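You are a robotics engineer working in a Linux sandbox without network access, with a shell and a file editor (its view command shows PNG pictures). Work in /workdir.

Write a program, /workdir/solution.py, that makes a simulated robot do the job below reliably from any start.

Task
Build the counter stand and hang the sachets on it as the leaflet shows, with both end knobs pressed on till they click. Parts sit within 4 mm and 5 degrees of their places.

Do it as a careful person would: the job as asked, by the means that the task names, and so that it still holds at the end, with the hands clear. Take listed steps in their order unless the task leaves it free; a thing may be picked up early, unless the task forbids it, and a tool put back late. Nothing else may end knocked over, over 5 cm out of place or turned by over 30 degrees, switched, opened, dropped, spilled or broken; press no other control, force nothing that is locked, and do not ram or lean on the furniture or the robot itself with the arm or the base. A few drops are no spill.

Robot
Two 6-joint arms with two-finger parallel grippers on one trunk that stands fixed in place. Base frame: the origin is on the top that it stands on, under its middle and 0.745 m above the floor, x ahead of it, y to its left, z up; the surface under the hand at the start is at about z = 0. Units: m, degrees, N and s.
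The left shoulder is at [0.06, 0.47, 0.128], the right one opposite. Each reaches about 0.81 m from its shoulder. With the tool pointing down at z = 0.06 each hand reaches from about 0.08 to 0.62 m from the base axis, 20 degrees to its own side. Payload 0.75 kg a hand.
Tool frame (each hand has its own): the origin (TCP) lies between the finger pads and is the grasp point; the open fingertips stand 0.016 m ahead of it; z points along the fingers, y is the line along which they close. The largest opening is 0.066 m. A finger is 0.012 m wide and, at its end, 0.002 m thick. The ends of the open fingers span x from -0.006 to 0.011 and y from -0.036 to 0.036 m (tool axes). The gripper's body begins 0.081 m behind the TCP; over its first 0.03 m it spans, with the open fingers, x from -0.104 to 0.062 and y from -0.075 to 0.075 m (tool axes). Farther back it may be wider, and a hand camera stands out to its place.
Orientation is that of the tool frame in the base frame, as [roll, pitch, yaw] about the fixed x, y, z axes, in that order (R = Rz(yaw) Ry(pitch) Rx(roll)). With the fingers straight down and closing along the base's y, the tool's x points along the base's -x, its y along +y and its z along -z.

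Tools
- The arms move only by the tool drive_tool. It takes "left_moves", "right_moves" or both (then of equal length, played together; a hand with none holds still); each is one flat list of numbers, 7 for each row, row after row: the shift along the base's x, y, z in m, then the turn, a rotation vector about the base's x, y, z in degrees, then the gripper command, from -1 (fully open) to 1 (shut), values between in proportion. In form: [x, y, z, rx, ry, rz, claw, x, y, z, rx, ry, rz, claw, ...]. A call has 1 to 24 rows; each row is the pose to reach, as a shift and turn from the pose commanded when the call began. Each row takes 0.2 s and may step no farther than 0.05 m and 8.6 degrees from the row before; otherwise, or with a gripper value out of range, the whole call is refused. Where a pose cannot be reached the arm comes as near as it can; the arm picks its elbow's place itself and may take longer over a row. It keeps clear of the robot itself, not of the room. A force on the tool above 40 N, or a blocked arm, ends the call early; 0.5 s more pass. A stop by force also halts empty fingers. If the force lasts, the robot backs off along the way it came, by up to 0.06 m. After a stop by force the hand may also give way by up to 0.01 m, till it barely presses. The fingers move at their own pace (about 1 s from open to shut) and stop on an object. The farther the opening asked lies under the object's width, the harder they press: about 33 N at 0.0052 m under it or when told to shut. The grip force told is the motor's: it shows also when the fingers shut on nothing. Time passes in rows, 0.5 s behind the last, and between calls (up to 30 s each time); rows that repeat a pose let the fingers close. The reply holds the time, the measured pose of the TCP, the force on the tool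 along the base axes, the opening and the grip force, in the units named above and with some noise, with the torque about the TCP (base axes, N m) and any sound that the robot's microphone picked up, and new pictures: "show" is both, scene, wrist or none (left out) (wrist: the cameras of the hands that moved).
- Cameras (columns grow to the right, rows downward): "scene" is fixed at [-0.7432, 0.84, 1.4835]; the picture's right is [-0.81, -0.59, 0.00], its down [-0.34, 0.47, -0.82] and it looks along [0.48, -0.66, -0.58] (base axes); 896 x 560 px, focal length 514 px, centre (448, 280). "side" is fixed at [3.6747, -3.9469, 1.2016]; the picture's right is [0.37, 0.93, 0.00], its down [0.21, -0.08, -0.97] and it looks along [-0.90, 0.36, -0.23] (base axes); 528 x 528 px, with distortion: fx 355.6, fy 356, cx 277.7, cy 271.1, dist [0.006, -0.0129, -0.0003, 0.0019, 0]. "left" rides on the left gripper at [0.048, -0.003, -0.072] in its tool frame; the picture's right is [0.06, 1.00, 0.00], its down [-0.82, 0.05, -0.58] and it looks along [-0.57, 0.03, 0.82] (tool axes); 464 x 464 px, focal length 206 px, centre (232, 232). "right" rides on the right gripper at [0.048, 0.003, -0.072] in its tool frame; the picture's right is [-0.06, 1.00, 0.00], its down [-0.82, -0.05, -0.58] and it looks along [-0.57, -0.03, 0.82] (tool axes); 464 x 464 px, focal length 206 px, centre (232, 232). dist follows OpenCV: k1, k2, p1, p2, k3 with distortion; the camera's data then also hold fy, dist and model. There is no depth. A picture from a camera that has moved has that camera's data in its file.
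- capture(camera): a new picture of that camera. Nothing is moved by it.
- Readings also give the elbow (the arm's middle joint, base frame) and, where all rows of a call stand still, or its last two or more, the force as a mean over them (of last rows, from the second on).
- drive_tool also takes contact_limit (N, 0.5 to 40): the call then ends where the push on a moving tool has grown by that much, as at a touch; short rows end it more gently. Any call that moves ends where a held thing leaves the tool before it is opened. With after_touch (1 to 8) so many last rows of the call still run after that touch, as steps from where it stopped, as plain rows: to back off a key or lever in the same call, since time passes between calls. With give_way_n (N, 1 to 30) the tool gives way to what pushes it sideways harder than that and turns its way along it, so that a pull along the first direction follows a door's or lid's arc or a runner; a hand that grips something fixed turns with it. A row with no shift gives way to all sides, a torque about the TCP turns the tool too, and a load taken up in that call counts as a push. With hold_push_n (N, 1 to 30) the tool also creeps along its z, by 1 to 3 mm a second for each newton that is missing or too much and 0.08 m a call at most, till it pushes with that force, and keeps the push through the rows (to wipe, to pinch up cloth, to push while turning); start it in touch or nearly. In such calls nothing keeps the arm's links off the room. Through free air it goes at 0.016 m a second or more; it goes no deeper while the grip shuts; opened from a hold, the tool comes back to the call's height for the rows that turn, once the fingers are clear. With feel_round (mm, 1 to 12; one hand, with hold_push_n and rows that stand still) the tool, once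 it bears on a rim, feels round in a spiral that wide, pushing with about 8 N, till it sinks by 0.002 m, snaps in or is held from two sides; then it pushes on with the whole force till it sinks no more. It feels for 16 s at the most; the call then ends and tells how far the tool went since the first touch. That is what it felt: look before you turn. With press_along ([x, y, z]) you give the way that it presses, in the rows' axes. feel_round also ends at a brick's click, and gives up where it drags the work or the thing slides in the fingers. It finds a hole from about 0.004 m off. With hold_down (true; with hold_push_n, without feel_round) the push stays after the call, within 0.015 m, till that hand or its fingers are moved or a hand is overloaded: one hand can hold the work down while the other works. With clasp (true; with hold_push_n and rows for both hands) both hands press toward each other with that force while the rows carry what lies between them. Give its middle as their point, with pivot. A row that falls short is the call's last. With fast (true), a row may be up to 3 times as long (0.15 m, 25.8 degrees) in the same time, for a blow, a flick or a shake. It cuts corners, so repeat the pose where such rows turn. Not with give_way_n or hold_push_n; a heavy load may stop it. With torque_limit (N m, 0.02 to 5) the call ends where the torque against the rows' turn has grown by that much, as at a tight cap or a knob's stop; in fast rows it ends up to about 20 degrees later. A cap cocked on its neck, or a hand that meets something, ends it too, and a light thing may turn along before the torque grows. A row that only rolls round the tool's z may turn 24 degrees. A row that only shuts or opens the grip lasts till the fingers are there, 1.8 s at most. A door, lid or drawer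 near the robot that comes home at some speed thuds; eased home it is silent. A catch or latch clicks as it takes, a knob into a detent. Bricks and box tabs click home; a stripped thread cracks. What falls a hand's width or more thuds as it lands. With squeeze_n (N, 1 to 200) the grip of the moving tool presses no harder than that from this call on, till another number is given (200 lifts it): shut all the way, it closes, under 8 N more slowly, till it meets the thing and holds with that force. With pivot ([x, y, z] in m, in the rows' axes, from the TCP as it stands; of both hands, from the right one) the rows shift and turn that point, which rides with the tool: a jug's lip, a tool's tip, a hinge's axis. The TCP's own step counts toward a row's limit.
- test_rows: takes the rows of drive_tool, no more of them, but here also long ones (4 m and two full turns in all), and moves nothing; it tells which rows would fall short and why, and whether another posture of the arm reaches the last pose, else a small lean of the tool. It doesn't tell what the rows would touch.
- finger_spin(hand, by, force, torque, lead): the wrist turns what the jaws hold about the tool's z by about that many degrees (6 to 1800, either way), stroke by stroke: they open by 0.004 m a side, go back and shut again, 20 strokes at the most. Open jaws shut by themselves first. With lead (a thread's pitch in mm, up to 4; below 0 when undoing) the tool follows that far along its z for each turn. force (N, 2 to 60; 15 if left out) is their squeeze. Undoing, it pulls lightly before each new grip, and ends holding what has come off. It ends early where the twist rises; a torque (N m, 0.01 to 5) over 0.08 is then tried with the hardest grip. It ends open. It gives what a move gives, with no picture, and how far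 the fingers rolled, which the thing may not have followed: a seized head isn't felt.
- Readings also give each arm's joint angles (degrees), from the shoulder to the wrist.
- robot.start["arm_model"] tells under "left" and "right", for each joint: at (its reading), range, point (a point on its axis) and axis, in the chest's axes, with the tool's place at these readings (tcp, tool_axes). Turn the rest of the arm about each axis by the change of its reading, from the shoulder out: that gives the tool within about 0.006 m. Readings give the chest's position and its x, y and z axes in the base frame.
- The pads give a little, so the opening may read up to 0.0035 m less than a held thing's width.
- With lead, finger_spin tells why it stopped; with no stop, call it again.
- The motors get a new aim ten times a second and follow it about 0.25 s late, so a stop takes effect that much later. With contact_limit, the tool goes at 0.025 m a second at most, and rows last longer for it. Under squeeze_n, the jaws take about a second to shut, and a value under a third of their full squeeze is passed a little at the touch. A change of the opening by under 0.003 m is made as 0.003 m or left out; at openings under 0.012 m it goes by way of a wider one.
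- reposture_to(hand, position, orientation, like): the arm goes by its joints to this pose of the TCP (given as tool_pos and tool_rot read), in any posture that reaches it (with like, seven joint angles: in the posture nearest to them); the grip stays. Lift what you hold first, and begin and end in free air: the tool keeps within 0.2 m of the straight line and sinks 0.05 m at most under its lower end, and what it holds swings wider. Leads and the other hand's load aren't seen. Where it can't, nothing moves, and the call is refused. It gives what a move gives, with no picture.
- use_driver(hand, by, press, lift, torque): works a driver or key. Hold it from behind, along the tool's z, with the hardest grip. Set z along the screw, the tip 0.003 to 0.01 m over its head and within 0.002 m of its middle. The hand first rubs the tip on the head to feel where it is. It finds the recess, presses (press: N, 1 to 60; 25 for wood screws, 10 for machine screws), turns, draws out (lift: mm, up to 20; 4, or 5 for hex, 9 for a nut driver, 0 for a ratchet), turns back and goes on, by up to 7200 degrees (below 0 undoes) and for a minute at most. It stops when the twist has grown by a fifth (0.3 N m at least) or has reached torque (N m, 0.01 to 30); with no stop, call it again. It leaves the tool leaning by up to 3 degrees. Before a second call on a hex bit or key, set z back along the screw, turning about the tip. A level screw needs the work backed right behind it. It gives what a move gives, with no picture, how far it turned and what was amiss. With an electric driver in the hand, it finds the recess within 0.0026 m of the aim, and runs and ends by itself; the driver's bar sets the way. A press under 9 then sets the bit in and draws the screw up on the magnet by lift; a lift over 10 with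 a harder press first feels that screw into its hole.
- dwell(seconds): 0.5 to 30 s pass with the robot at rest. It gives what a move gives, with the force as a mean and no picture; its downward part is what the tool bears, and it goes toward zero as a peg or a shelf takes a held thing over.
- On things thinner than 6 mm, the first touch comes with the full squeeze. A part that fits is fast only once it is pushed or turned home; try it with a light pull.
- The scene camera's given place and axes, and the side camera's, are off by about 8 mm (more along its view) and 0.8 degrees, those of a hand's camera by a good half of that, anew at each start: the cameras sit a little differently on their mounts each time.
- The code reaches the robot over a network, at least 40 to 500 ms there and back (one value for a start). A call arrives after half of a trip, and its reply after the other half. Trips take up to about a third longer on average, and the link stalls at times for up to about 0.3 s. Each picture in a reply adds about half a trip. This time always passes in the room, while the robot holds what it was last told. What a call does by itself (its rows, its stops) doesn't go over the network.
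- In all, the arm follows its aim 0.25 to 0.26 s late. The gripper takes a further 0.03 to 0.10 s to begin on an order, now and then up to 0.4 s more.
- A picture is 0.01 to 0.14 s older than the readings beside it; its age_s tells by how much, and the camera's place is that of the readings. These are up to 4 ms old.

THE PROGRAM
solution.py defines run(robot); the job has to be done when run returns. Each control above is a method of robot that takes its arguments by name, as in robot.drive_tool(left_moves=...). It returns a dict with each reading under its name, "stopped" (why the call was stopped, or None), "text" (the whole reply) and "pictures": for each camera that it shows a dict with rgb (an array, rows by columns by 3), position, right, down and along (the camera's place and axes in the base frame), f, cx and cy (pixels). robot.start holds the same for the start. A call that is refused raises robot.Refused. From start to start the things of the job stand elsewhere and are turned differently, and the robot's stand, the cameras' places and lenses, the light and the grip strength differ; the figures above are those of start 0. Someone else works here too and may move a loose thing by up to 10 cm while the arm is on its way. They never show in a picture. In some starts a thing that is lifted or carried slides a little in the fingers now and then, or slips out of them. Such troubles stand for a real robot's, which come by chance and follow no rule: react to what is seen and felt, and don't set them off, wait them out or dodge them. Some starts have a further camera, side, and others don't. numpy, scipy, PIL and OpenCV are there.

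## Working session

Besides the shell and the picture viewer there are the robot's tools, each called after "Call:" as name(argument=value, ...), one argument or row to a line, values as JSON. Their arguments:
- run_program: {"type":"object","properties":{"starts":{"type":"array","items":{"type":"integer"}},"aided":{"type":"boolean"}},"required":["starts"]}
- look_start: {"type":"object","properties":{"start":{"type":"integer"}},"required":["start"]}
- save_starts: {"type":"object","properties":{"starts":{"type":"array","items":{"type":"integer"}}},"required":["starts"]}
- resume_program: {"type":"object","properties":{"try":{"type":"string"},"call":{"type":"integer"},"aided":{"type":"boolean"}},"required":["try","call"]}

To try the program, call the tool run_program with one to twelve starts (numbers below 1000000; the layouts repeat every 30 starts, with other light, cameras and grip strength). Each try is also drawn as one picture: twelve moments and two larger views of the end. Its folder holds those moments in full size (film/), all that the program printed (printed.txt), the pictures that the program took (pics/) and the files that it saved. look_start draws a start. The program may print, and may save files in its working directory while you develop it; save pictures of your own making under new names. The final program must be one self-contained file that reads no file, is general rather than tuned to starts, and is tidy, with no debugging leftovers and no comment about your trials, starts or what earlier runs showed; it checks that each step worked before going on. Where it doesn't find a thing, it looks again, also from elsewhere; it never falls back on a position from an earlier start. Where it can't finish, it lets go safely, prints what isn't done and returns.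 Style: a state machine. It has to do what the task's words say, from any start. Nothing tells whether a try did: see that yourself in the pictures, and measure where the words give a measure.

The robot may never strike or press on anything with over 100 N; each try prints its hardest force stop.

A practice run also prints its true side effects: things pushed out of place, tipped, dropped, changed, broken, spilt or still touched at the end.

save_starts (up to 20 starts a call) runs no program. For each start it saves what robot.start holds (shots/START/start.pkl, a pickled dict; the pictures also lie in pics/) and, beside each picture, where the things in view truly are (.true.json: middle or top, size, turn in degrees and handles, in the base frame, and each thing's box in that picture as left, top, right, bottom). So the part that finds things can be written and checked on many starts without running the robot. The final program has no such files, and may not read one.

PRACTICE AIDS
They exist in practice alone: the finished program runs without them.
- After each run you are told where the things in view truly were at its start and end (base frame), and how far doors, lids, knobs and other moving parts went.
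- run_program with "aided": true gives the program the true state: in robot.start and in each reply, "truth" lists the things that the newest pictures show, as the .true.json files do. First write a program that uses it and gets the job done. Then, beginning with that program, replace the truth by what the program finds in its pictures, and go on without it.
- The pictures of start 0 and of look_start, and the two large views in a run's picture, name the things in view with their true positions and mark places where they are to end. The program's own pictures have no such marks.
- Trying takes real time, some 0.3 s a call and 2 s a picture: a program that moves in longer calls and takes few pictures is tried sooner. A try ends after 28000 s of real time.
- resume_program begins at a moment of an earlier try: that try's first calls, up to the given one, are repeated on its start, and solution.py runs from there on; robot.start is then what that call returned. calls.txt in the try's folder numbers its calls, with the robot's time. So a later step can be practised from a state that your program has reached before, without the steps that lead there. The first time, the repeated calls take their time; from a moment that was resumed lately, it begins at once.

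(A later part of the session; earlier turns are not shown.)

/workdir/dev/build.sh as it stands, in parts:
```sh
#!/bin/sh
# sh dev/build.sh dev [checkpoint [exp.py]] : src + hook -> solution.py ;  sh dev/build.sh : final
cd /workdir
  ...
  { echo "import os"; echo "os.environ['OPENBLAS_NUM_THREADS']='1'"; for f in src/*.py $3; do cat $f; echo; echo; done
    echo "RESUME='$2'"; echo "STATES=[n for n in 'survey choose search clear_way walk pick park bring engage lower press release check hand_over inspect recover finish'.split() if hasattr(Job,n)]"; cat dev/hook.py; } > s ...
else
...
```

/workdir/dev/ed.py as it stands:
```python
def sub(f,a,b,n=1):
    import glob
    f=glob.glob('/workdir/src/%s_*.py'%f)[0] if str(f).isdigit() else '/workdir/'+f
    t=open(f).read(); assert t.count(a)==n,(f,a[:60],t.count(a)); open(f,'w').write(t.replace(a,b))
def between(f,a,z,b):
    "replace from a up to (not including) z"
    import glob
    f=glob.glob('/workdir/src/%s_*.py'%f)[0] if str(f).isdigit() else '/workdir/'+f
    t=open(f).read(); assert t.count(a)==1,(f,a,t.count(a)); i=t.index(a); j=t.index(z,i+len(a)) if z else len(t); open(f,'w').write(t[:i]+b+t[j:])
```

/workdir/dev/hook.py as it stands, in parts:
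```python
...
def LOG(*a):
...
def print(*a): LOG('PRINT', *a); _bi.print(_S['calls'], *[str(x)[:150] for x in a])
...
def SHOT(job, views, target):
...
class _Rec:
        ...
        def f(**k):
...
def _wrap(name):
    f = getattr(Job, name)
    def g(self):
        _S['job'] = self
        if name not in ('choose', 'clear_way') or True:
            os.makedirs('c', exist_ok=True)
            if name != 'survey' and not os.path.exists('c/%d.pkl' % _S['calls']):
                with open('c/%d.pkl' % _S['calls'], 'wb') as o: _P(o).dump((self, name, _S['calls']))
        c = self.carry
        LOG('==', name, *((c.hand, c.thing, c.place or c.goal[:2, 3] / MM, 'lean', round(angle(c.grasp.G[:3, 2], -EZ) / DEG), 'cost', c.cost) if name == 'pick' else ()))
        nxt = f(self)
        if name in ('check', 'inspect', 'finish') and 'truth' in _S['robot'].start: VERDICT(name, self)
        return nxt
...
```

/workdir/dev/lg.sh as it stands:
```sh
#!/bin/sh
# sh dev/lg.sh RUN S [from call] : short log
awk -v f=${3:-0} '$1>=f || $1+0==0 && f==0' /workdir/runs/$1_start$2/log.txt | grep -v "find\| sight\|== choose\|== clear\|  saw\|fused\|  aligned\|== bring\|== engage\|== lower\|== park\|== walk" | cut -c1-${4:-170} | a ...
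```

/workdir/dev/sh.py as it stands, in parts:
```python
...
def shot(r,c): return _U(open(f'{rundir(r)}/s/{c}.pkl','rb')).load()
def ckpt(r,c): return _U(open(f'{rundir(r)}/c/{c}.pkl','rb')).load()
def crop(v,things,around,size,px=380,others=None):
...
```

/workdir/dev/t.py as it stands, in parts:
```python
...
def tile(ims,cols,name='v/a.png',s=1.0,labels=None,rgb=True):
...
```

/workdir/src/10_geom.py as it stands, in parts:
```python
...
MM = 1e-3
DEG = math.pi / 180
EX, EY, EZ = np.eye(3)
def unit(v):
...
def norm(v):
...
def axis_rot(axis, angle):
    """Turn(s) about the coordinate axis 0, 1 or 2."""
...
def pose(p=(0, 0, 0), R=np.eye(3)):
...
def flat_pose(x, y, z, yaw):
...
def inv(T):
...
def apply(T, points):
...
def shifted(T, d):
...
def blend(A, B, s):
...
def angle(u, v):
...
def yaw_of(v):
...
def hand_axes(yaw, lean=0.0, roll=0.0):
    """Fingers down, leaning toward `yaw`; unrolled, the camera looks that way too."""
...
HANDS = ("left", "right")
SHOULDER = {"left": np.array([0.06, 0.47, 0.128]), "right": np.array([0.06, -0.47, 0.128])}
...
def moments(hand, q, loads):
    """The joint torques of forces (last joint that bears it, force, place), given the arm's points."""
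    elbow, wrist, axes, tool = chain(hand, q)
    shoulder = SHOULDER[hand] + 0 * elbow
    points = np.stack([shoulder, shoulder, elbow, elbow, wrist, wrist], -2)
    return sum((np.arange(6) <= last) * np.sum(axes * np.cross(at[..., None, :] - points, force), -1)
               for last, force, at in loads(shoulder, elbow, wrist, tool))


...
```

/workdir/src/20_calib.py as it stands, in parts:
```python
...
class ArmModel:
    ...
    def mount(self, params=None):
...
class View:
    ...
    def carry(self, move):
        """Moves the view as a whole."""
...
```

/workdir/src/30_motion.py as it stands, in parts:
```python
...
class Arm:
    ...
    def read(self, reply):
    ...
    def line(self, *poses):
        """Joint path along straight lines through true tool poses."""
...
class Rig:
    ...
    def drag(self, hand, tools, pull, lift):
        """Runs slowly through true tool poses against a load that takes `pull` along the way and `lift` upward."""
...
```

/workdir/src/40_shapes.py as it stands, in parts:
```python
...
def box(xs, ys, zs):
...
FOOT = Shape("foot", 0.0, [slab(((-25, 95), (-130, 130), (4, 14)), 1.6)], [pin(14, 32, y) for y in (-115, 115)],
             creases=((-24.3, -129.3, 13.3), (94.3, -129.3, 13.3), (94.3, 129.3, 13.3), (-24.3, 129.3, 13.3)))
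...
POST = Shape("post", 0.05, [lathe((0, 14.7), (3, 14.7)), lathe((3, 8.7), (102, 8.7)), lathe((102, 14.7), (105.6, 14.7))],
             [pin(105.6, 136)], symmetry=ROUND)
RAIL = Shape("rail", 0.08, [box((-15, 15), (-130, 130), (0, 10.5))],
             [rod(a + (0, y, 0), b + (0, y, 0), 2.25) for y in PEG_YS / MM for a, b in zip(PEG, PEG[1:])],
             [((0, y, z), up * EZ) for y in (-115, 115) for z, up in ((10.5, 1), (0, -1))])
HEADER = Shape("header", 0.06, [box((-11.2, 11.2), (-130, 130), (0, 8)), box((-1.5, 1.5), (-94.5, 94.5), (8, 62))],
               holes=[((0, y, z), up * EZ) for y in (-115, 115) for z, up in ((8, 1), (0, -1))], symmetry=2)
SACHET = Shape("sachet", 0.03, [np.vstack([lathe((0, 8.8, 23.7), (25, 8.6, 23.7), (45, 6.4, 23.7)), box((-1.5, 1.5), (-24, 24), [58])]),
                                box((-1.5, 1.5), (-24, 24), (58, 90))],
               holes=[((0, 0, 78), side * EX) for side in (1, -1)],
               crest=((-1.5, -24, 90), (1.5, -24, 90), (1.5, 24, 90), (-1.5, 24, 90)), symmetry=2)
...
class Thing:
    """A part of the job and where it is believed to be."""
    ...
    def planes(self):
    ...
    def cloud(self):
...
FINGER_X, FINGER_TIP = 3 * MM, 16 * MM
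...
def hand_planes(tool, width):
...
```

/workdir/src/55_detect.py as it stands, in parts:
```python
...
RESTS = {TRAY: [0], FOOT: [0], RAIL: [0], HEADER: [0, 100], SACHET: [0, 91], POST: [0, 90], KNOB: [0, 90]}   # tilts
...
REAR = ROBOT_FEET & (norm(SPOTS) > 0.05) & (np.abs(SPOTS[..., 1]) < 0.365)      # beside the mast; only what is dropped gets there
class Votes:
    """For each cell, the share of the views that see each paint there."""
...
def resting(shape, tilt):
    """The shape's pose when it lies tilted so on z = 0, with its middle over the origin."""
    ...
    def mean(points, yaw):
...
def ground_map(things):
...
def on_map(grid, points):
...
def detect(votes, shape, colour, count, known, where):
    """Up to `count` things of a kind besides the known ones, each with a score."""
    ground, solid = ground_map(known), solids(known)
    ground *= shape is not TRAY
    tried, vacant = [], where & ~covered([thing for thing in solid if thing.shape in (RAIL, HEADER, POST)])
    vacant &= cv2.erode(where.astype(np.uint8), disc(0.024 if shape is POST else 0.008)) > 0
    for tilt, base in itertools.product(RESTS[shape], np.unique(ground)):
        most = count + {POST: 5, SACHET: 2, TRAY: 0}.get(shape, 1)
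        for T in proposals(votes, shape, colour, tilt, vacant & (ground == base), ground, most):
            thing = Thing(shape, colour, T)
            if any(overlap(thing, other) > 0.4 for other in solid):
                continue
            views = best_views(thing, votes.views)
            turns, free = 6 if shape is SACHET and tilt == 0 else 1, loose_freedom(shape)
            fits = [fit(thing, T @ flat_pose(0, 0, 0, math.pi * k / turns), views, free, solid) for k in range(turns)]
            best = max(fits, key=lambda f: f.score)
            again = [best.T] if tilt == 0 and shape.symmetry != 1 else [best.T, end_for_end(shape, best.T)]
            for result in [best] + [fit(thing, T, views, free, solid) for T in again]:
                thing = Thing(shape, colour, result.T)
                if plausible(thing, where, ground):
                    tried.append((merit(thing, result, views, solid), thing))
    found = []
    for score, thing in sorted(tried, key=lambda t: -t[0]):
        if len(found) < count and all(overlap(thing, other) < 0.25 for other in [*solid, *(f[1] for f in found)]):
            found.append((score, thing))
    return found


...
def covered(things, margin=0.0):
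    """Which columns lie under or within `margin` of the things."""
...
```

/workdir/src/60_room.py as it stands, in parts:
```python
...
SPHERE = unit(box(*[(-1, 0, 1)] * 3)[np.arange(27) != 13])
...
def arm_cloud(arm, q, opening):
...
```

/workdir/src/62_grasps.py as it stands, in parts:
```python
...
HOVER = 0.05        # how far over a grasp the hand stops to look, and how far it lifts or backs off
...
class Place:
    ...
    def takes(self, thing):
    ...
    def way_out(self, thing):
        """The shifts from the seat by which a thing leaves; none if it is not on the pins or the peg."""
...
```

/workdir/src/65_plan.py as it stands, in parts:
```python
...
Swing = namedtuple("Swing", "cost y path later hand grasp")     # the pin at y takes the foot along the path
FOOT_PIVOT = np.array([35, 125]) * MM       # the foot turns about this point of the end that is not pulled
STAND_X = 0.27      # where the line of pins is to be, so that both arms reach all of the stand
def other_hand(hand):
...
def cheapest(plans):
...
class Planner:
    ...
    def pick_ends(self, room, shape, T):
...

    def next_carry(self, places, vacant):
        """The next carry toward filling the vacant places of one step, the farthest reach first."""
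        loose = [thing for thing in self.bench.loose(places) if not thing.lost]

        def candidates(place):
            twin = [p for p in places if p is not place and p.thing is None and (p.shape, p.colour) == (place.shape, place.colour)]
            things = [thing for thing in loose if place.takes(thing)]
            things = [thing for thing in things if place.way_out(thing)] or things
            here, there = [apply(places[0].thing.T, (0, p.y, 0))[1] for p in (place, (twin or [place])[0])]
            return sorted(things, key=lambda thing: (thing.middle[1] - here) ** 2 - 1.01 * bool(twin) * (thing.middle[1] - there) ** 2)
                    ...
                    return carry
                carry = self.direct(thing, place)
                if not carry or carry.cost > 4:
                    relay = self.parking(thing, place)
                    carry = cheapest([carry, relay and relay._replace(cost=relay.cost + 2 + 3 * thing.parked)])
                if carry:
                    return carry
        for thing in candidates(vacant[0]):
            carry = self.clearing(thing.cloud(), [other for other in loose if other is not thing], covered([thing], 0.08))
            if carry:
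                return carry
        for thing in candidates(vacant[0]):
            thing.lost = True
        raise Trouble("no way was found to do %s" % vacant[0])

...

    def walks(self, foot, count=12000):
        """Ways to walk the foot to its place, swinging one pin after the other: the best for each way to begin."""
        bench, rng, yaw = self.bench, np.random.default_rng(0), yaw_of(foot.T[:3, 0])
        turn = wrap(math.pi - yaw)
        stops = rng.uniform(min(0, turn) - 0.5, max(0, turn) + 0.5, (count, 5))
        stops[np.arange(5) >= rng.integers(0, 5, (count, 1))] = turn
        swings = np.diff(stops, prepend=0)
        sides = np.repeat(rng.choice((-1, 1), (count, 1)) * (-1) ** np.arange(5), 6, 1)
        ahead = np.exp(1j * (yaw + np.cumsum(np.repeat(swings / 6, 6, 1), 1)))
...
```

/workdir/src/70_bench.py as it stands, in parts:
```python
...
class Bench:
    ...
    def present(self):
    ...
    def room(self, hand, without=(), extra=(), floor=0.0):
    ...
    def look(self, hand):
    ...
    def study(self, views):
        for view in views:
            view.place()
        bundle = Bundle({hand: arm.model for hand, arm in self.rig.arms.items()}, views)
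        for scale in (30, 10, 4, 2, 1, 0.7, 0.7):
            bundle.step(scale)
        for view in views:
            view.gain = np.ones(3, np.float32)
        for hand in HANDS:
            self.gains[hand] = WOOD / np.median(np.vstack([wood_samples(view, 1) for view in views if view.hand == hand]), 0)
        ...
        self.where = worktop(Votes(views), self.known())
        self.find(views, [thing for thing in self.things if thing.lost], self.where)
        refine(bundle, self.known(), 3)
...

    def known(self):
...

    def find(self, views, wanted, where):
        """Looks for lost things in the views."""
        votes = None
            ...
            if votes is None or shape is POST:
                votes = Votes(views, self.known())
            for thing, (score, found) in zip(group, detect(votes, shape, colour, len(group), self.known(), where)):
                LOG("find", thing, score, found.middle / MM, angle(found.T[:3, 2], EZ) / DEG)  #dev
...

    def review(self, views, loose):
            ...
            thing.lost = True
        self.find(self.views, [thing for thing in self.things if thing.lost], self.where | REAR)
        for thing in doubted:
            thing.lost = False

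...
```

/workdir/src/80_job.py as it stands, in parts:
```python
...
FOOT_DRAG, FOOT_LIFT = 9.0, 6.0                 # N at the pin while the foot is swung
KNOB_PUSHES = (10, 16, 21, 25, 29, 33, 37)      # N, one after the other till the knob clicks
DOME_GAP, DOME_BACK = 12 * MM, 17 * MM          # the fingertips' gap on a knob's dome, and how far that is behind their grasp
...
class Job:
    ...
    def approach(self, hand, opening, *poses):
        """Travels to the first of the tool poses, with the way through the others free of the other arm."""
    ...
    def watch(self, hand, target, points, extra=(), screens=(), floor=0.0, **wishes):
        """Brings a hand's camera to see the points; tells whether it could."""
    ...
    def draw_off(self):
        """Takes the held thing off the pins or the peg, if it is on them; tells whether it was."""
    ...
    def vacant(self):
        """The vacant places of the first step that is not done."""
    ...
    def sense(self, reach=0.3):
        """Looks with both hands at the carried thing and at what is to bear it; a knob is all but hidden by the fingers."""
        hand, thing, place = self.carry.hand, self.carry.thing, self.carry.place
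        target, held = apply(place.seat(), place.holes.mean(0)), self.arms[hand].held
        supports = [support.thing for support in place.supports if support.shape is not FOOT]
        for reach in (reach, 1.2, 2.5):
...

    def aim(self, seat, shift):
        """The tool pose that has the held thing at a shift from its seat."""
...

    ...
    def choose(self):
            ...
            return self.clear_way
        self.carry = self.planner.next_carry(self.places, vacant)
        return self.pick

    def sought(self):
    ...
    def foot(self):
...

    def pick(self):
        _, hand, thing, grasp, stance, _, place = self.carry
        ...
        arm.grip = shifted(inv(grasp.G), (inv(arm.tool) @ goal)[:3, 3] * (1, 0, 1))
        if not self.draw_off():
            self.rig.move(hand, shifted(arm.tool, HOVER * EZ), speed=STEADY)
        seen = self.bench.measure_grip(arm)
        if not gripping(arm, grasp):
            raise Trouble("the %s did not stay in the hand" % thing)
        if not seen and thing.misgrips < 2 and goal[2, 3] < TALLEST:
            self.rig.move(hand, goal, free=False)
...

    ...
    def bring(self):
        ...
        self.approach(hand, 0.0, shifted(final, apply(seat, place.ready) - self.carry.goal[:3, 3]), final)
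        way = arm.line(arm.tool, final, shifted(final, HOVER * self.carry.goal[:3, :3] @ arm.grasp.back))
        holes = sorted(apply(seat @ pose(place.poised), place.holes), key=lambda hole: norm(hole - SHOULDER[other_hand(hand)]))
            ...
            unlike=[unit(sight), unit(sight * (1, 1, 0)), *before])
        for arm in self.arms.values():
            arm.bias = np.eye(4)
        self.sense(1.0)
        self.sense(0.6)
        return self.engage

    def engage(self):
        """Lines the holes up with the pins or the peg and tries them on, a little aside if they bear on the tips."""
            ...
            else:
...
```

```bash
cd /workdir; sh dev/lg.sh 027 12 0 230 | grep -v "== release\|== recover" | cut -c1-330 | head -70
```

```text
341 0 resumed /workdir/runs/026_start12/c/341.pkl
341 0 == search
351 674 base white tray 0.81 0.32 [-67.8 0.3 -0.4]
351 674 base grey foot 0.91 0.35 [-1.5 107.9 -1.6]
351 674 == pick left chrome post step 5, chrome post lean 60 cost 0.34 361 grip 16.80 17.40 [0.0 0.2 -0.0]; p [0.4 1.4 0.7] 0.24; p [-0.5 0.5 0.7] 0.24; 380 entry [0.5 0.7 5.2] 0.36; p [-0.3 2.7 0.5] 0.21; p [0.5 0.4 0.2] 0.20; 392 entry [1.1 0.4 5.1] 0.72; p [1.1 1.1 0.0] 0.32; p [1.0 1.5 0.3] 0.19; 404 entry [1.5 -1.9 5.3] 0.4
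434 795 PRINT Trouble: the chrome post does not go on
441 814 parked at [372.0 26.9 1.9]
444 818 == pick left chrome post step 5, chrome post lean 15 cost 0.10 452 grip 8.80 9.00 [-0.2 0.3 -0.2]; p [0.3 -0.2 0.1] 0.22; 466 entry [-0.0 0.3 0.3] 0.05; 469 home [-0.2 -0.2 2.6] 0.31;
471 864 == check 473 left [-0.5 -0.1 3.0] 0.39;
473 864 == pick right chrome post step 5, chrome post lean 60 cost 1.93 481 grip 16.80 17.40 [-0.2 0.5 -0.3]; p [0.0 -0.4 2.2] 0.37; 496 entry [1.1 -0.8 -0.9] 0.29; 499 home [0.4 0.4 1.8] 0.20;
501 915 == check 503 left [0.1 -0.1 1.9] 0.37;
503 915 == pick right red rail step 6, red rail lean 0 cost 3.02 511 grip 29.40 30.00 [0.6 -0.1 -0.3]; p [-1.8 0.9 -3.1 -2.0 0.9 -2.2] 0.34; p [-0.7 0.6 1.4 -0.9 0.6 1.1] 0.07; p [-0.8 0.4 -2.5 -1.1 0.4 -2.3] 0.12; p [0.2 1.8 2.1 0.2 1.8 2.6] 0.13; 538 entry [-0.5 -0.1 -0.8 -0.4 -0.1 -1.3] 0.19; 541 entry [-1.3 -0.2 -0.5 -0.6 -0
546 980 == check 548 left [0.4 1.7 1.0 -1.3 1.7 1.3] 0.80;
548 980 == pick left orange sachet [108.0 -176.0] lean 24 cost 3.28 556 grip 1.80 3.00 [0.2 -0.4 -0.5];
563 1009 parked at [107.9 -179.0 0.9]
566 1013 == pick left blue sachet step 7, blue sachet lean 24 cost 1.65 573 grip 1.80 3.00 [0.1 -0.2 -0.0]; p [-0.9 0.0 0.2] 0.44; 590 entry [0.4 0.7 1.0] 0.24; 593 entry [0.4 -0.4 0.4] 0.43; 596 home [0.3 0.7 0.6] 0.23;
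598 1070 == check 600 left [0.1 0.6 0.1] 1.59;
601 1070 TRUE chic[-1 1 1 y0 t0]
601 1070 == pick left purple sachet step 7, purple sachet lean 12 cost 1.51 607 grip 1.80 3.00 [-0.1 0.3 0.2];
610 1090 REPLY drive_tool heard: thud stopped in row 15 (left hand): the held thing left the tool; the commanded pose is now the measured one
610 1090 PRINT Trouble: the move was stopped: stopped in row 15 (left hand): the held thing left the tool; the commanded pose is now the measured one
611 1091 == search
623 1120 base white tray 0.79 0.88 [0.9 0.3 1.7]
623 1120 == pick right green sachet step 7, green sachet lean 0 cost 1.37 630 grip 1.80 3.00 [1.1 0.2 -0.0]; p [0.3 1.4 0.2] 0.44; 645 entry [-0.4 0.2 0.3] 0.34; 648 entry [0.6 0.4 0.5] 0.30; 651 home [0.6 0.6 3.4] 0.41;
653 1174 == check 655 left [1.1 -0.7 2.3] 2.74;
656 1174 TRUE pist[1 1 1 y0 t0]
656 1174 == pick right orange sachet step 7, orange sachet lean 0 cost 1.04 665 grip 1.40 3.00 [0.6 0.7 -0.0]; p [0.3 0.7 1.6] 0.34; p [0.6 0.6 0.2] 0.29; 683 entry [-0.2 0.2 1.0] 0.14; 686 entry [0.4 -0.1 0.5] 0.14; 689 home [0.2 -0.2 -0.7] 0.29;
691 1232 == check 693 left [-0.8 0.2 1.0] 0.81;
694 1232 TRUE haze[-1 1 1 y1 t0]
694 1232 == pick left gold knob [80.0 224.0] lean 0 cost 0.04 702 grip 18.50 20.00 [0.0 -0.4 -0.0];
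708 1262 parked at [80.4 223.4 0.3]
711 1266 PRINT Trouble: no way was found to do step 7, purple sachet
711 1266 == search
719 1287 base white tray 0.75 0.77 [3.0 -1.3 1.5]
719 1287 PRINT Trouble: no way was found to do step 7, purple sachet
719 1287 == search
729 1315 base white tray 0.80 0.80 [1.1 -1.8 1.3]
729 1315 PRINT Trouble: no way was found to do step 7, purple sachet
729 1315 == search
739 1346 base white tray 0.77 0.78 [0.6 -0.1 0.1]
739 1346 PRINT Trouble: no way was found to do step 7, purple sachet
739 1346 == search
749 1375 base white tray 0.82 0.82 [1.0 -2.0 1.2]
749 1375 PRINT Trouble: no way was found to do step 7, purple sachet
749 1375 == finish
751 1390 PRINT Not done: step 7, purple sachet; step 8, yellow header; step 9, gold knob; step 9, gold knob
752 1390 TRUE post[-0 1 0 y0 t0] post[0 1 0 y0 t0] peg [-0 1 -0 y0 t0] haze[-3 1 1 y-1 t0] pist[-0 1 1 y-1 t0] chic[-1 1 1 y0 t0] rais[-2 1 1 y-1 t0] post[-0 1 0 y0 t0] post[0 1 0 y0 t0] peg [-0 1 -0 y0 t0] chic[-2 1 1 y-2 t0] pis
752 1390 END real 1774.72 cpu 76.97
```

```bash
cd /workdir && cat dev/whyg.py; ls runs/027_start12/film; sh dev/lg.sh 027 12 351 900 | sed -n 4p | cut -c1-900
```

```text
# why can a thing not be taken at the end of a dry run:  python dev/whyg.py S
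exec(open('/workdir/dev/dry.py').read().split('if __name__')[0])
def explain(job,thing,n=6):
    print('  ',thing,np.int32(thing.middle/MM),'axis yaw',round(yaw_of(thing.T[:3,2])/DEG),'tilt',round(angle(thing.T[:3,2],EZ)/DEG))
    L=[('body',np.vstack([Shape.skin(p) for p in ROBOT_BODY])),('fix',job.bench.fixtures)]+[(str(t),t.cloud()) for t in job.bench.present() if t is not thing]
    trees=[(n,cKDTree(c)) for n,c in L]; R=[]; g0=ground_map(job.bench.things)
    for hand,arm in job.arms.items():
        for g in grasps_of(thing.shape,thing.T):
            for T in stances(thing.shape,thing.T):
                q=arm.model.rough_joints(np.array([shifted(T@g.G,z*EZ) for z in (0,.025,.055)])); st=strain(q).max()
                if np.isnan(q).any(): continue
                c,r=arm_balls(arm,q,g.opening,False); near=[(round((t.query(c)[0]-r).min()/MM),nm,int((t.query(c)[0]-r).argmin()%len(r))) for nm,t in trees]
                near.append((round((c[...,2]-on_map(g0,c)+.006-r).min()/MM),'ground',0))
                R.append((min(near)[0]-30*np.isinf(st),hand,'lean',round(angle(g.G[:3,2],-EZ)/DEG),'st %.1f'%st,np.int32(q[0]/DEG).tolist(),sorted(near)[:2]))
    for r in sorted(R,key=lambda r:-r[0])[:n]: print('     ',*r)
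for s in [int(a) for a in sys.argv[1:] if a[0]!='-']:
    job,V=dry(s)
    for t in job.bench.loose(job.places):
        if job.vacant() and job.vacant()[0].takes(t): explain(job,t)
00_0s.png
01_44s.png
02_109s.png
03_179s.png
04_255s.png
05_362s.png
06_516s.png
07_710s.png
08_922s.png
09_1132s.png
10_1302s.png
11_1391s.png
351 674 == pick left chrome post step 5, chrome post lean 60 cost 0.34 361 grip 16.80 17.40 [0.0 0.2 -0.0]; p [0.4 1.4 0.7] 0.24; p [-0.5 0.5 0.7] 0.24; 380 entry [0.5 0.7 5.2] 0.36; p [-0.3 2.7 0.5] 0.21; p [0.5 0.4 0.2] 0.20; 392 entry [1.1 0.4 5.1] 0.72; p [1.1 1.1 0.0] 0.32; p [1.0 1.5 0.3] 0.19; 404 entry [1.5 -1.9 5.3] 0.46; p [0.4 -0.5 0.1] 0.36; 413 entry [2.0 0.7 5.4] 0.53; p [0.7 -0.1 -0.4] 0.20; 422 entry [-0.9 0.2 4.9] 0.88; p [0.6 0.8 1.7] 0.25; 431 entry [2.8 -0.5 5.3] 0.13;
```

```bash
cd /workdir && python - <<'E'
exec(open('/workdir/dev/sh.py').read())
D=shot('027_12',729); t=[x for x in D['things'] if x.colour=='purple' and not x.upright][0]
print(t.T.round(3), t.middle)
ims=[crop(v,[t],t.middle,0.12) for v in D['views']]
tile(ims,4)
E
```

```text
[[ 0.235  0.783 -0.576  0.192]
 [-0.086 -0.573 -0.815  0.425]
 [-0.968  0.241 -0.067  0.016]
 [ 0.     0.     0.     1.   ]] [0.166 0.388 0.013]
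```

View /workdir/v/a.png

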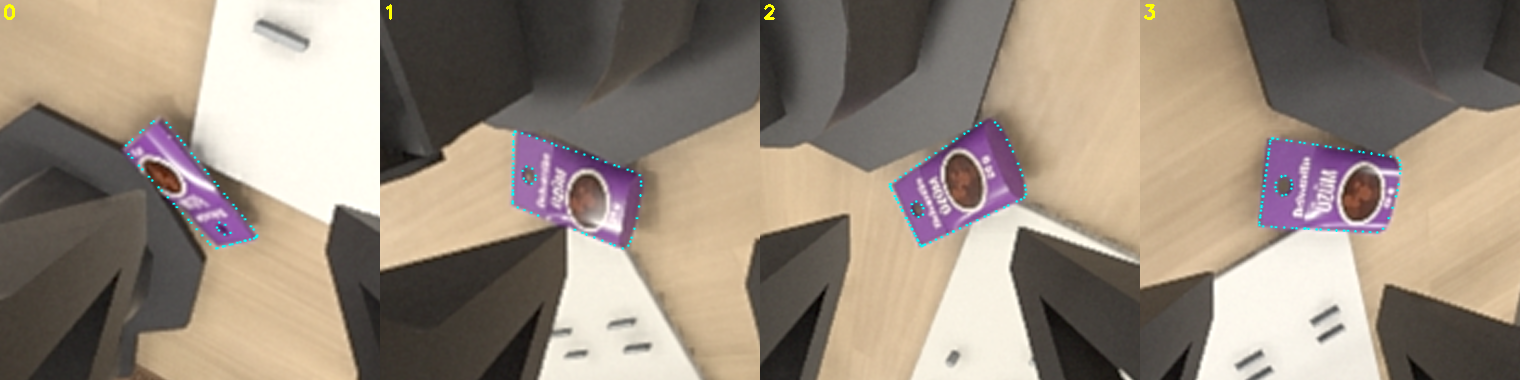

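```bash
cd /workdir && python dev/sh.py 027_12 377 380 392 413 -z 0.04; grep "^37[0-9] \|^380 " runs/027_start12/log.txt | cut -c1-200 | tail -22
```

```text
374 742   saw l chrome post 0.42 57 [-0.0 -0.2 0.0] 0.33
374 742   saw worth 84.02 2.06
374 742   aligned stand [-0.0 -0.1 0.0] left [0.3 -0.2 1.2] right [-0.3 -0.2 1.1] red rail [0.2 -0.3 -0.0] chrome post [0.0 -0.2 0.0]
374 742 poised [0.4 1.4 0.7] 0.24
377 744   saw l stand 0.00 0 [0.3 -0.2 1.2] 0.00
377 744   saw r stand 0.68 95 [-0.4 -0.2 1.0] 0.37
377 744   saw l red rail 0.19 12 [0.3 0.7 1.6] 1.10
377 744   saw r red rail 0.76 71 [-0.2 -0.5 1.2] 0.62
377 744   saw r chrome post 0.55 63 [-0.8 0.4 -0.0] 0.58
377 744   saw l chrome post 0.43 57 [0.1 -0.3 0.0] 0.47
377 744   saw worth 84.66 1.65
377 744   aligned stand [-0.0 -0.1 0.0] left [0.4 -0.6 1.0] right [-0.4 0.1 1.0] red rail [0.1 -0.3 0.0] chrome post [0.0 -0.3 0.0]
377 744 poised [-0.5 0.5 0.7] 0.24
380 747   saw l stand 0.00 0 [0.4 -0.6 1.0] 0.00
380 747   saw r stand 0.66 93 [-0.4 0.3 0.9] 0.37
380 747   saw l red rail 0.01 17 [0.4 -0.5 1.0] 0.10
380 747   saw r red rail 0.75 71 [-0.3 -0.1 1.1] 0.44
380 747   saw r chrome post 0.56 64 [-0.8 0.5 -0.2] 0.37
380 747   saw l chrome post 0.45 54 [-0.1 0.1 -0.1] 0.43
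380 747   saw worth 83.16 1.43
380 747   aligned stand [-0.0 0.0 0.0] left [0.2 -0.1 1.1] right [-0.4 0.3 0.9] red rail [0.0 -0.2 0.0] chrome post [-0.3 0.1 -0.0]
380 747 entry [0.5 0.7 5.2] 0.36
```

View /workdir/v/a.png

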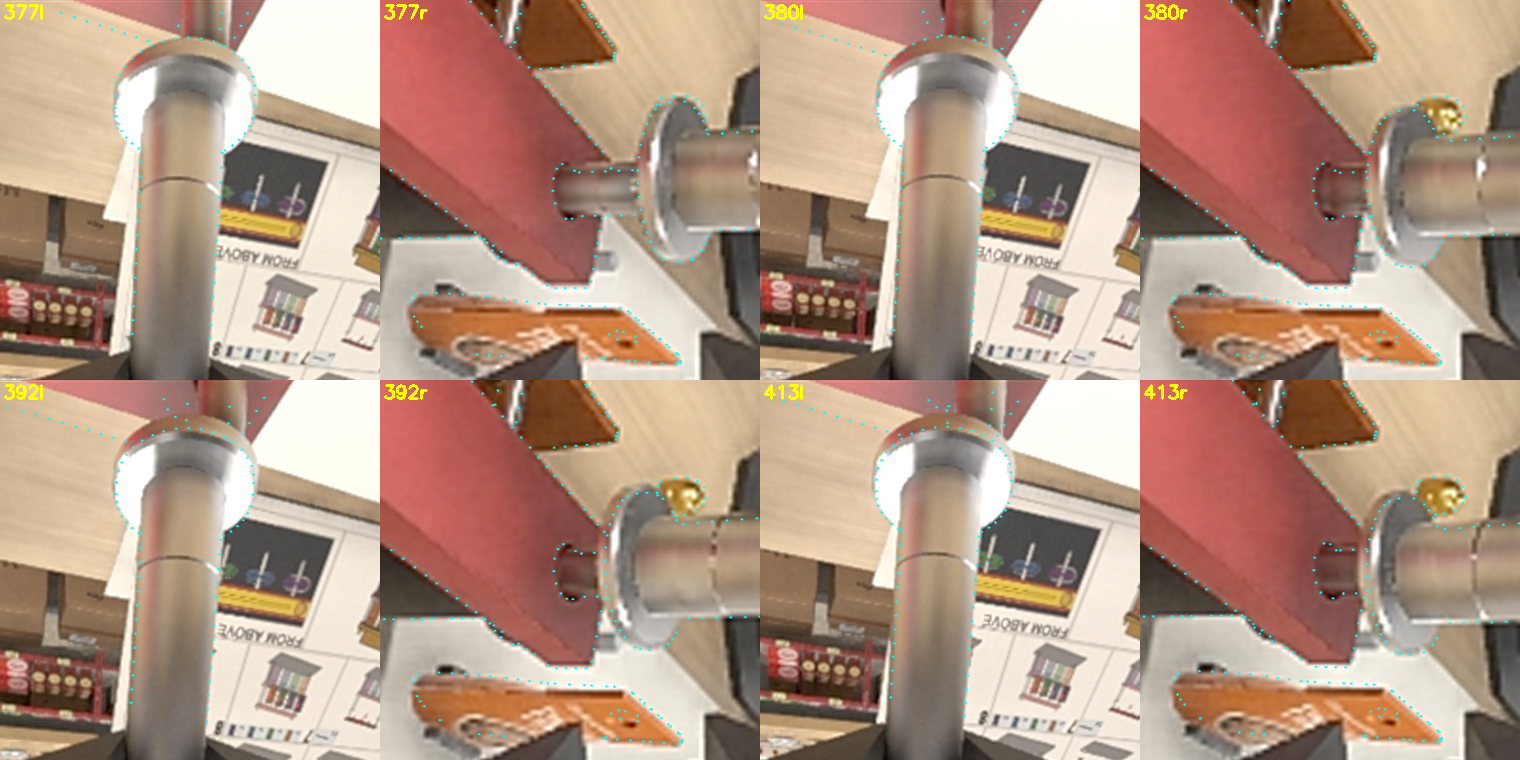

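```bash
cd /workdir && python - <<'E'
exec(open('dev/ed.py').read())
between(80,'''        way = arm.line(arm.tool, final, shifted(final, HOVER * self.carry.goal[:3, :3] @ arm.grasp.back))''','''    def engage(self):''','''        for arm in self.arms.values():
            arm.bias = np.eye(4)
        self.observe(anew=self.setbacks > 0)
        return self.engage

''')
sub(80,'''        hand, thing, place = self.carry.hand, self.carry.thing, self.carry.place
        arm, seat = self.arms[hand], place.seat()
        final''','''        hand, place = self.carry.hand, self.carry.place
        arm, seat = self.arms[hand], place.seat()
        final''')
sub(80,'''    def aim(self, seat, shift):''','''    def observe(self, anew):
        """Brings the free hand to see the held thing and its place, if `anew` from another side than before, and looks."""
        _, hand, thing, grasp, _, goal, place = self.carry
        arm, other, final = self.arms[hand], self.arms[other_hand(hand)], goal @ inv(self.arms[hand].grip)
        way = arm.line(arm.tool, final, shifted(final, HOVER * goal[:3, :3] @ grasp.back))
        holes = sorted(apply(place.seat() @ pose(place.poised), place.holes), key=lambda hole: norm(hole - SHOULDER[other.hand]))
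        own, former = (holes[0] - (looker.tool @ looker.model.mount())[:3, 3] for looker in (arm, other))
        self.watched = self.watch(
            other.hand, 0.8 * holes[0] + 0.2 * holes[-1], np.vstack([hole + 12 * MM * SPHERE for hole in holes[:1] + holes]),
            [arm_cloud(arm, way[::3], grasp.opening)],
            hand_planes(arm.tool, arm.width) + [planes for seen in self.bench.present() if seen is not thing for planes in seen.planes()],
            unlike=[unit(own), unit(own * (1, 1, 0)), *[unit(former), unit(former * (1, 1, 0))] * anew])
        self.sense(1.0)
        self.sense(0.6)

    def aim(self, seat, shift):''')
sub(80,'''            self.draw_off()
            self.sense(1.2)
''','''            self.draw_off()
            if attempt in (1, 3):
                self.observe(anew=True)
            else:
                self.sense(1.2)
''')
E
cat > dev/mc.py <<'E'
# Monte Carlo of drops: python dev/mc.py SEED N : lays the thing of a pick somewhere and asks the planner
exec(open('/workdir/dev/sh.py').read().split('if __name__')[0])
rng=np.random.default_rng(int(sys.argv[1])); picks=[]
for run in sorted(glob.glob('runs/02[46]_*')):
    for l in open(run+'/log.txt'):
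        if '== pick' in l and 'step' in l: picks.append((run[5:],int(l.split()[0])))
def sample():
    while True:
        r,c=picks[rng.integers(len(picks))]
        try: job,name,_=ckpt(r,c)
        except Exception: continue
        if job.carry is None or job.carry.place is None: continue
        if job.carry.place.thing is not None: continue
        break
    t=job.carry.thing; b=job.bench; seat=job.carry.place.seat()[:3,3]
    for x in b.things: vars(x).setdefault('drags',0)
    others=[x for x in b.present() if x is not t]; g=ground_map(b.things)
    for _ in range(300):
        p=t.middle+rng.uniform()*(seat-t.middle)+rng.normal(size=3)*.06
        tilt=RESTS[t.shape][-1]
        T=flat_pose(*p[:2],0,rng.uniform(0,6.3))@resting(t.shape,tilt); cl=apply(T,t.shape.cloud)
        T[2,3]+=on_map(g,cl).max(); n=Thing(t.shape,t.colour,T); cl=n.cloud()
        if not on_map(b.where|REAR,cl).mean()>.85: continue
        if all(cKDTree(o.cloud()).query(cl[::3])[0].min()>2*MM for o in others if o.shape is not FOOT and norm(o.middle-n.middle)<.25): t.T=T; return r,c,job,t
    return sample()
if __name__=='__main__':
  for i in range(int(sys.argv[2])):
    r,c,job,t=sample(); t0=time.time(); place=job.carry.place; T0=t.T.copy(); out=[]
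    for x in job.bench.loose(job.places):
        if x is not t and place.takes(x): x.lost=False; x.colour='other' if False else x.colour
    twins=[x for x in job.bench.loose(job.places) if x is not t and place.takes(x)]
    loose=job.bench.loose; job.bench.loose=lambda places:[x for x in loose(places) if x not in twins]
    try:
        for k in range(4):
            cr=job.planner.next_carry(job.places,[place])
            out.append('%s%s:%.1f'%('clear' if cr.thing is not t else 'drag' if getattr(cr.grasp,'drag',0) else 'go','' if cr.place else '>',cr.cost))
            if cr.thing is t and not getattr(cr.grasp,'drag',0): break
            cr.thing.T=cr.goal
        else: out.append('NOWAY')
    except Trouble as e: out.append('NOWAY')
    print(r,c,t.shape.kind,np.int32(apply(T0,t.shape.middle)/MM),'foot',np.int32(apply(inv(job.foot().T),apply(T0,t.shape.middle))[:2]/MM),*out,'%.0fs'%(time.time()-t0),flush=True)
    if out[-1]=='NOWAY': os.makedirs('/tmp/mc',exist_ok=True); pickle.dump((r,c,T0),open('/tmp/mc/%s_%d.pkl'%(sys.argv[1],i),'wb'))
E
(timeout 500 python dev/mc.py 1 120 > /tmp/o0 2>&1 & timeout 500 python dev/mc.py 2 120 > /tmp/o1 2>&1; wait); cat /tmp/o0 /tmp/o1 | awk '{n[$3]++; if (/NOWAY/) f[$3]++} END {for (k in n) print k, n[k], f[k]+0}'; grep -h NOWAY /tmp/o0 /tmp/o1 | sort -k3,3; tail -3 /tmp/o0
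```

```text
sachet 34 16
knob 72 25
post 13 0
024_start11 900 knob [216  18  23] foot [ 51 -98] NOWAY 0s
024_start11 900 knob [236   0  23] foot [ 30 -80] NOWAY 0s
024_start11 900 knob [242 -30  23] foot [ 23 -51] NOWAY 0s
024_start11 900 knob [336 -12   9] foot [-69 -75] NOWAY 0s
024_start3 822 knob [231  70  23] foot [  60 -104] NOWAY 0s
024_start3 822 knob [258  85  23] foot [  33 -119] NOWAY 0s
024_start3 822 knob [267 102  23] foot [  24 -135] NOWAY 0s
024_start4 836 knob [230 -17  23] foot [20 53] NOWAY 0s
024_start4 836 knob [254   3  23] foot [-3 32] NOWAY 0s
024_start8 835 knob [253 -93  23] foot [32 56] NOWAY 0s
026_start0 819 knob [220  29  23] foot [  56 -110] NOWAY 0s
026_start0 819 knob [259 -10  23] foot [ 16 -70] NOWAY 0s
026_start2 831 knob [296  21   9] foot [ -36 -114] NOWAY 0s
026_start27 1084 knob [217 -22  23] foot [52 72] NOWAY 0s
026_start27 1084 knob [218 -66  23] foot [ 50 116] NOWAY 0s
026_start27 1084 knob [235  -9  23] foot [34 58] NOWAY 0s
026_start27 1084 knob [245  10  23] foot [25 38] NOWAY 0s
026_start27 1084 knob [287 -26  23] foot [-17  73] NOWAY 0s
026_start27 1129 knob [218 122  23] foot [ 57 -71] NOWAY 0s
026_start27 1129 knob [219  72  23] foot [ 54 -21] NOWAY 0s
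026_start27 1129 knob [251  17  23] foot [20 32] NOWAY 0s
026_start5 777 knob [244 -24  23] foot [ 61 -50] NOWAY 0s
026_start5 777 knob [279 -31  23] foot [ 27 -42] NOWAY 0s
026_start5 777 knob [281   3  23] foot [ 23 -76] NOWAY 0s
026_start5 777 knob [302 -64  23] foot [ 6 -7] NOWAY 0s
026_start27 410 sachet [229  61  22] foot [ 43 -13] NOWAY 0s
026_start27 410 sachet [257 -15  22] foot [13 63] NOWAY 0s
026_start27 410 sachet [287 -12  22] foot [-16  59] NOWAY 0s
026_start27 410 sachet [293  33  22] foot [-21  13] NOWAY 0s
026_start27 811 sachet [238   6  22] foot [32 44] clear>:0.6 NOWAY 1s
026_start27 811 sachet [243  61  22] foot [ 29 -10] NOWAY 0s
026_start27 811 sachet [245  64  22] foot [ 28 -13] NOWAY 0s
026_start27 811 sachet [254  92  22] foot [ 19 -41] NOWAY 0s
026_start27 811 sachet [297  20  22] foot [-25  28] clear>:1.1 NOWAY 0s
026_start6 464 sachet [235 -57  22] foot [ 23 -40] NOWAY 0s
026_start6 464 sachet [242 -51  22] foot [ 16 -46] NOWAY 0s
026_start6 464 sachet [274 -61  22] foot [-15 -36] clear>:0.1 NOWAY 1s
026_start6 747 sachet [ 231 -154   22] foot [26 56] NOWAY 0s
026_start6 747 sachet [ 251 -152   22] foot [ 6 53] NOWAY 0s
026_start6 747 sachet [ 282 -196   22] foot [-25  97] NOWAY 0s
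026_start6 747 sachet [ 334 -105    8] foot [-76   5] NOWAY 0s
024_start11 900 knob [336 -12   9] foot [-69 -75] NOWAY 0s
026_start5 471 post [ 331 -425   22] foot [ -4 352] go:0.5 3s
026_start5 471 post [ 231 -280   22] foot [ 88 203] go:0.2 3s
```

```bash
cd /workdir && grep -n "def hand_axes" -A6 src/10_geom.py; sed -n '/^class Thing/,/^class Group/p' src/40_shapes.py; python - <<'E'
exec(open('dev/ed.py').read())
sub(65,'''FOOT_PIVOT =''','''Shove = namedtuple("Shove", "cost hand thing tools press goal")     # the tool poses: entry, start, end and exit
SHOVE_GAP = 8 * MM      # between the fingertips
SHOVE_AXES = hand_axes(*np.radians(box(range(0, 360, 30), (0, 25, 45, 62), (0, 180))).T)
FOOT_PIVOT =''')
sub(65,'''    def next_carry(self, places, vacant):
        """The next carry toward''','''    def next_move(self, places, vacant):
        """The next carry or shove toward''')
sub(65,'''[other for other in loose if other is not thing], covered([thing], 0.08))
            if carry:
                return carry
''','''[other for other in loose if other is not thing], covered([thing], 0.08))
            move = carry or thing.shoves < 5 and not vacant[0].way_out(thing) and self.shove(thing)
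            if move:
                return move
''')
sub(65,'''    def walks(self''','''    def shifts(self, thing, rooms):
        """The shifts for which a thing has room on the bench, each with how hard it then is to take, the best first."""
        bench, cloud, ground = self.bench, thing.cloud()[::2], ground_map(self.bench.things)
        others = cKDTree(np.vstack([other.cloud() for other in bench.present() if other is not thing]))
        shifts = []
        for way in axis_rot(2, yaw_of(thing.T[:3, 1]) + np.arange(12) * 30 * DEG) @ EX:
            points = cloud + np.arange(10)[:, None, None] * 0.01 * way
            jams = np.sum((others.query(points + 3 * MM * EZ)[0] < 2.5 * MM) | (points[..., 2] < on_map(ground, points) - 3 * MM)
                          | ~on_map(bench.where | REAR, points), 1)
            for steps in (3, 6, 9):
                if jams[:steps + 1].max() <= jams[0] + 0.03 * len(cloud):
                    drop = on_map(ground, cloud).max() - on_map(ground, points[steps]).max()
                    goal = shifted(thing.T, 0.01 * steps * way - drop * EZ)
                    take = min(self.pick_ends(room, thing.shape, goal)[0].min(initial=9) for room in rooms)
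                    above = apply(goal, thing.shape.middle) + np.outer((0.03, 0.08), EZ)
                    shifts.append((take - 30 * np.minimum(rooms[0].tree.query(above)[0], 0.07).sum() + 0.1 * steps, 0.01 * steps * way, goal))
        return sorted(shifts, key=lambda shift: shift[0])

    def shove(self, thing):
        """The best way to push a thing out of a tight spot with the fingertips, or to drag a lying sachet by pressing on it."""
        rooms, cloud = {hand: self.bench.room(hand, without=[thing]) for hand in HANDS}, thing.cloud()
        around = {hand: self.bench.room(hand) for hand in HANDS}
        flat = thing.shape is SACHET and not thing.upright
        tops = [np.r_[point[:2], cloud[norm((cloud - point)[:, :2]) < 8 * MM, 2].max() - MM]
                for point in apply(thing.T, np.outer((15, 35, 55), EZ) * MM) if flat]
        low, back = on_map(ground_map(self.bench.things), cloud).max() + 4 * MM, -HOVER * SHOVE_AXES[..., 2]
        plans = []
        for cost, shift, goal in self.shifts(thing, list(rooms.values())):
            if cheapest(plans) and cheapest(plans).cost < cost + 1.5:
                break
            way = unit(shift)
            line = cloud[np.abs((cloud - thing.middle) @ np.cross(EZ, way)) < 9 * MM] - thing.middle
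            behind = np.r_[(thing.middle + ((line @ way).min() - 14 * MM) * way)[:2], low]
            for (tip, press), hand in itertools.product([(top, True) for top in tops] + [(behind, False)], HANDS):
                start = pose(tip + 5 * MM * np.abs(SHOVE_AXES[:, 2, :1]) * EZ - SHOVE_AXES @ (FINGER_X, 0, FINGER_TIP), SHOVE_AXES)
                end = shifted(start, shift + 8 * MM * way * (not press))
                tools = np.stack([shifted(start, back), start, end, shifted(end, back)], 1)
                inward = np.stack([shifted(start, share * back + 6 * MM * EZ * press) for share in (1, 0.4, 0)], 1)
                along = np.concatenate([tools, shifted(start, shift / 2)[:, None]], 1)
                costs = rooms[hand].costs(along, SHOVE_GAP) + around[hand].costs(inward, SHOVE_GAP, 2 * MM)
                plans.append(Shove(cost + costs.min() / 2 + (not press) * flat, hand, thing, tools[costs.argmin()], press, goal))
        return cheapest(plans)

    def walks(self''')
sub(80,'''        self.carry = self.planner.next_carry(self.places, vacant)
        return self.pick
''','''        move = self.planner.next_move(self.places, vacant)
        if isinstance(move, Shove):
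            return functools.partial(self.shove, move)
        self.carry = move
        return self.pick
''')
sub(80,'''    def pick(self):''','''    def shove(self, plan):
        """Moves a thing out of a tight spot with the fingertips; where it has got to is then looked for."""
        _, hand, thing, (entry, start, end, away), press, goal = plan
        thing.shoves += 1
        self.bench.views = []
        self.approach(hand, SHOVE_GAP, entry, start, end, away)
        self.rig.move(hand, start, free=False)
        thing.T, thing.lost = goal, True
        self.rig.drag(hand, np.array([blend(start, end, share) for share in np.linspace(0, 1, 8)]), 1 + 2 * press, -SHOVE_PRESS * press)
        SHOT(self, [self.bench.look(hand)], thing.middle)  #dev
        self.rig.move(hand, away, free=False)
        return self.choose

    def pick(self):''')
sub(80,'''KNOB_PUSHES =''','''SHOVE_PRESS = 4.0                               # N on a sachet that is dragged
KNOB_PUSHES =''')
sub(55,'''for thing in solid if thing.shape in (RAIL, HEADER, POST)])''','''for thing in solid if thing.shape in (RAIL, HEADER, POST) and thing.T[2, 3] < 0.05])''')
sub(70,'''    def find(self, views, wanted, where):
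        """Looks for lost things in the views."""''','''    def find(self, views, wanted, where, upon=None):
        """Looks for lost things in the views, also in front of the thing `upon` which they may lie."""''')
sub(70,'''Votes(views, self.known())
''','''Votes(views, [thing for thing in self.known() if thing is not upon])
''')
sub(70,'''        self.find(self.views, [thing for thing in self.things if thing.lost], self.where | REAR)
''','''        self.find(self.views, self.lost(), self.where | REAR)
        for foot in [thing for thing in self.known() if thing.shape is FOOT]:
            self.find(self.views, self.lost(), (self.where | REAR) & covered([foot], 0.07), foot)
''')
sub(70,'''self.find(views, [thing for thing in self.things if thing.lost], self.where)''','''self.find(views, self.lost(), self.where)''')
sub(70,'''    def find(self''','''    def lost(self):
        return [thing for thing in self.things if thing.lost]

    def find(self''')
sub('dev/mc.py','''        if job.carry is None or job.carry.place is None: continue
        if job.carry.place.thing is not None: continue
''','''        for x in job.bench.things: vars(x).setdefault('shoves',0)
        try: job.carry=job.planner.next_move(job.places,job.vacant())
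        except Exception: continue
        if isinstance(job.carry,Shove) or job.carry.place is None or job.carry.thing.shape in (RAIL,HEADER) or job.carry.place.way_out(job.carry.thing): continue
''')
sub('dev/mc.py',"next_carry","next_move"); sub('dev/mc.py',"getattr(cr.grasp,'drag',0)","isinstance(cr,Shove)",2)
sub('dev/mc.py',"'' if cr.place else '>'","('P' if cr.press else 'S') if isinstance(cr,Shove) else '' if cr.place else '>'")
sub('dev/mc.py',"range(4)","range(6)")
sub('dev/build.sh',"clear_way walk","clear_way walk shove")
sub('dev/hook.py',"def g(self):","def g(self, *args):"); sub('dev/hook.py',"nxt = f(self)","nxt = f(self, *args)")
sub('dev/hook.py',"        c = self.carry\n","        c = self.carry\n        if args: LOG('shove', args[0].hand, args[0].thing, args[0].press, args[0].tools[1:3, :3, 3] / MM, 'lean', angle(args[0].tools[0, :3, 2], -EZ) / DEG)\n")
E
grep -n "misgrips" src/40_shapes.py
```

```text
122:def hand_axes(yaw, lean=0.0, roll=0.0):
123-    """Fingers down, leaning toward `yaw`; unrolled, the camera looks that way too."""
124-    return axis_rot(2, yaw) @ axis_rot(1, math.pi - lean) @ axis_rot(2, roll)
125-
126-
127-# ----------------------------------------------------------------------------
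128-# Arm kinematics.  Joints: waist, shoulder, elbow, forearm, wrist, tool roll.
class Thing:
    """A part of the job and where it is believed to be."""

    def __init__(self, shape, colour, T):
        self.shape, self.colour, self.T = shape, colour, T
        self.lost, self.searches, self.parked, self.misgrips = False, 0, 0, 0

    def __str__(self):
        return "%s %s" % (self.colour, self.shape.kind)

    @property
    def middle(self):
        return apply(self.T, self.shape.middle)

    @property
    def upright(self):
        return self.T[2, 2] > math.cos(25 * DEG)

    def parts(self, T):
        return [(self, T)]

    def planes(self):
        return moved_planes(self.shape.planes, self.T)

    def cloud(self):
        return apply(self.T, self.shape.cloud)


class Group:
148:        self.lost, self.searches, self.parked, self.misgrips = False, 0, 0, 0
```

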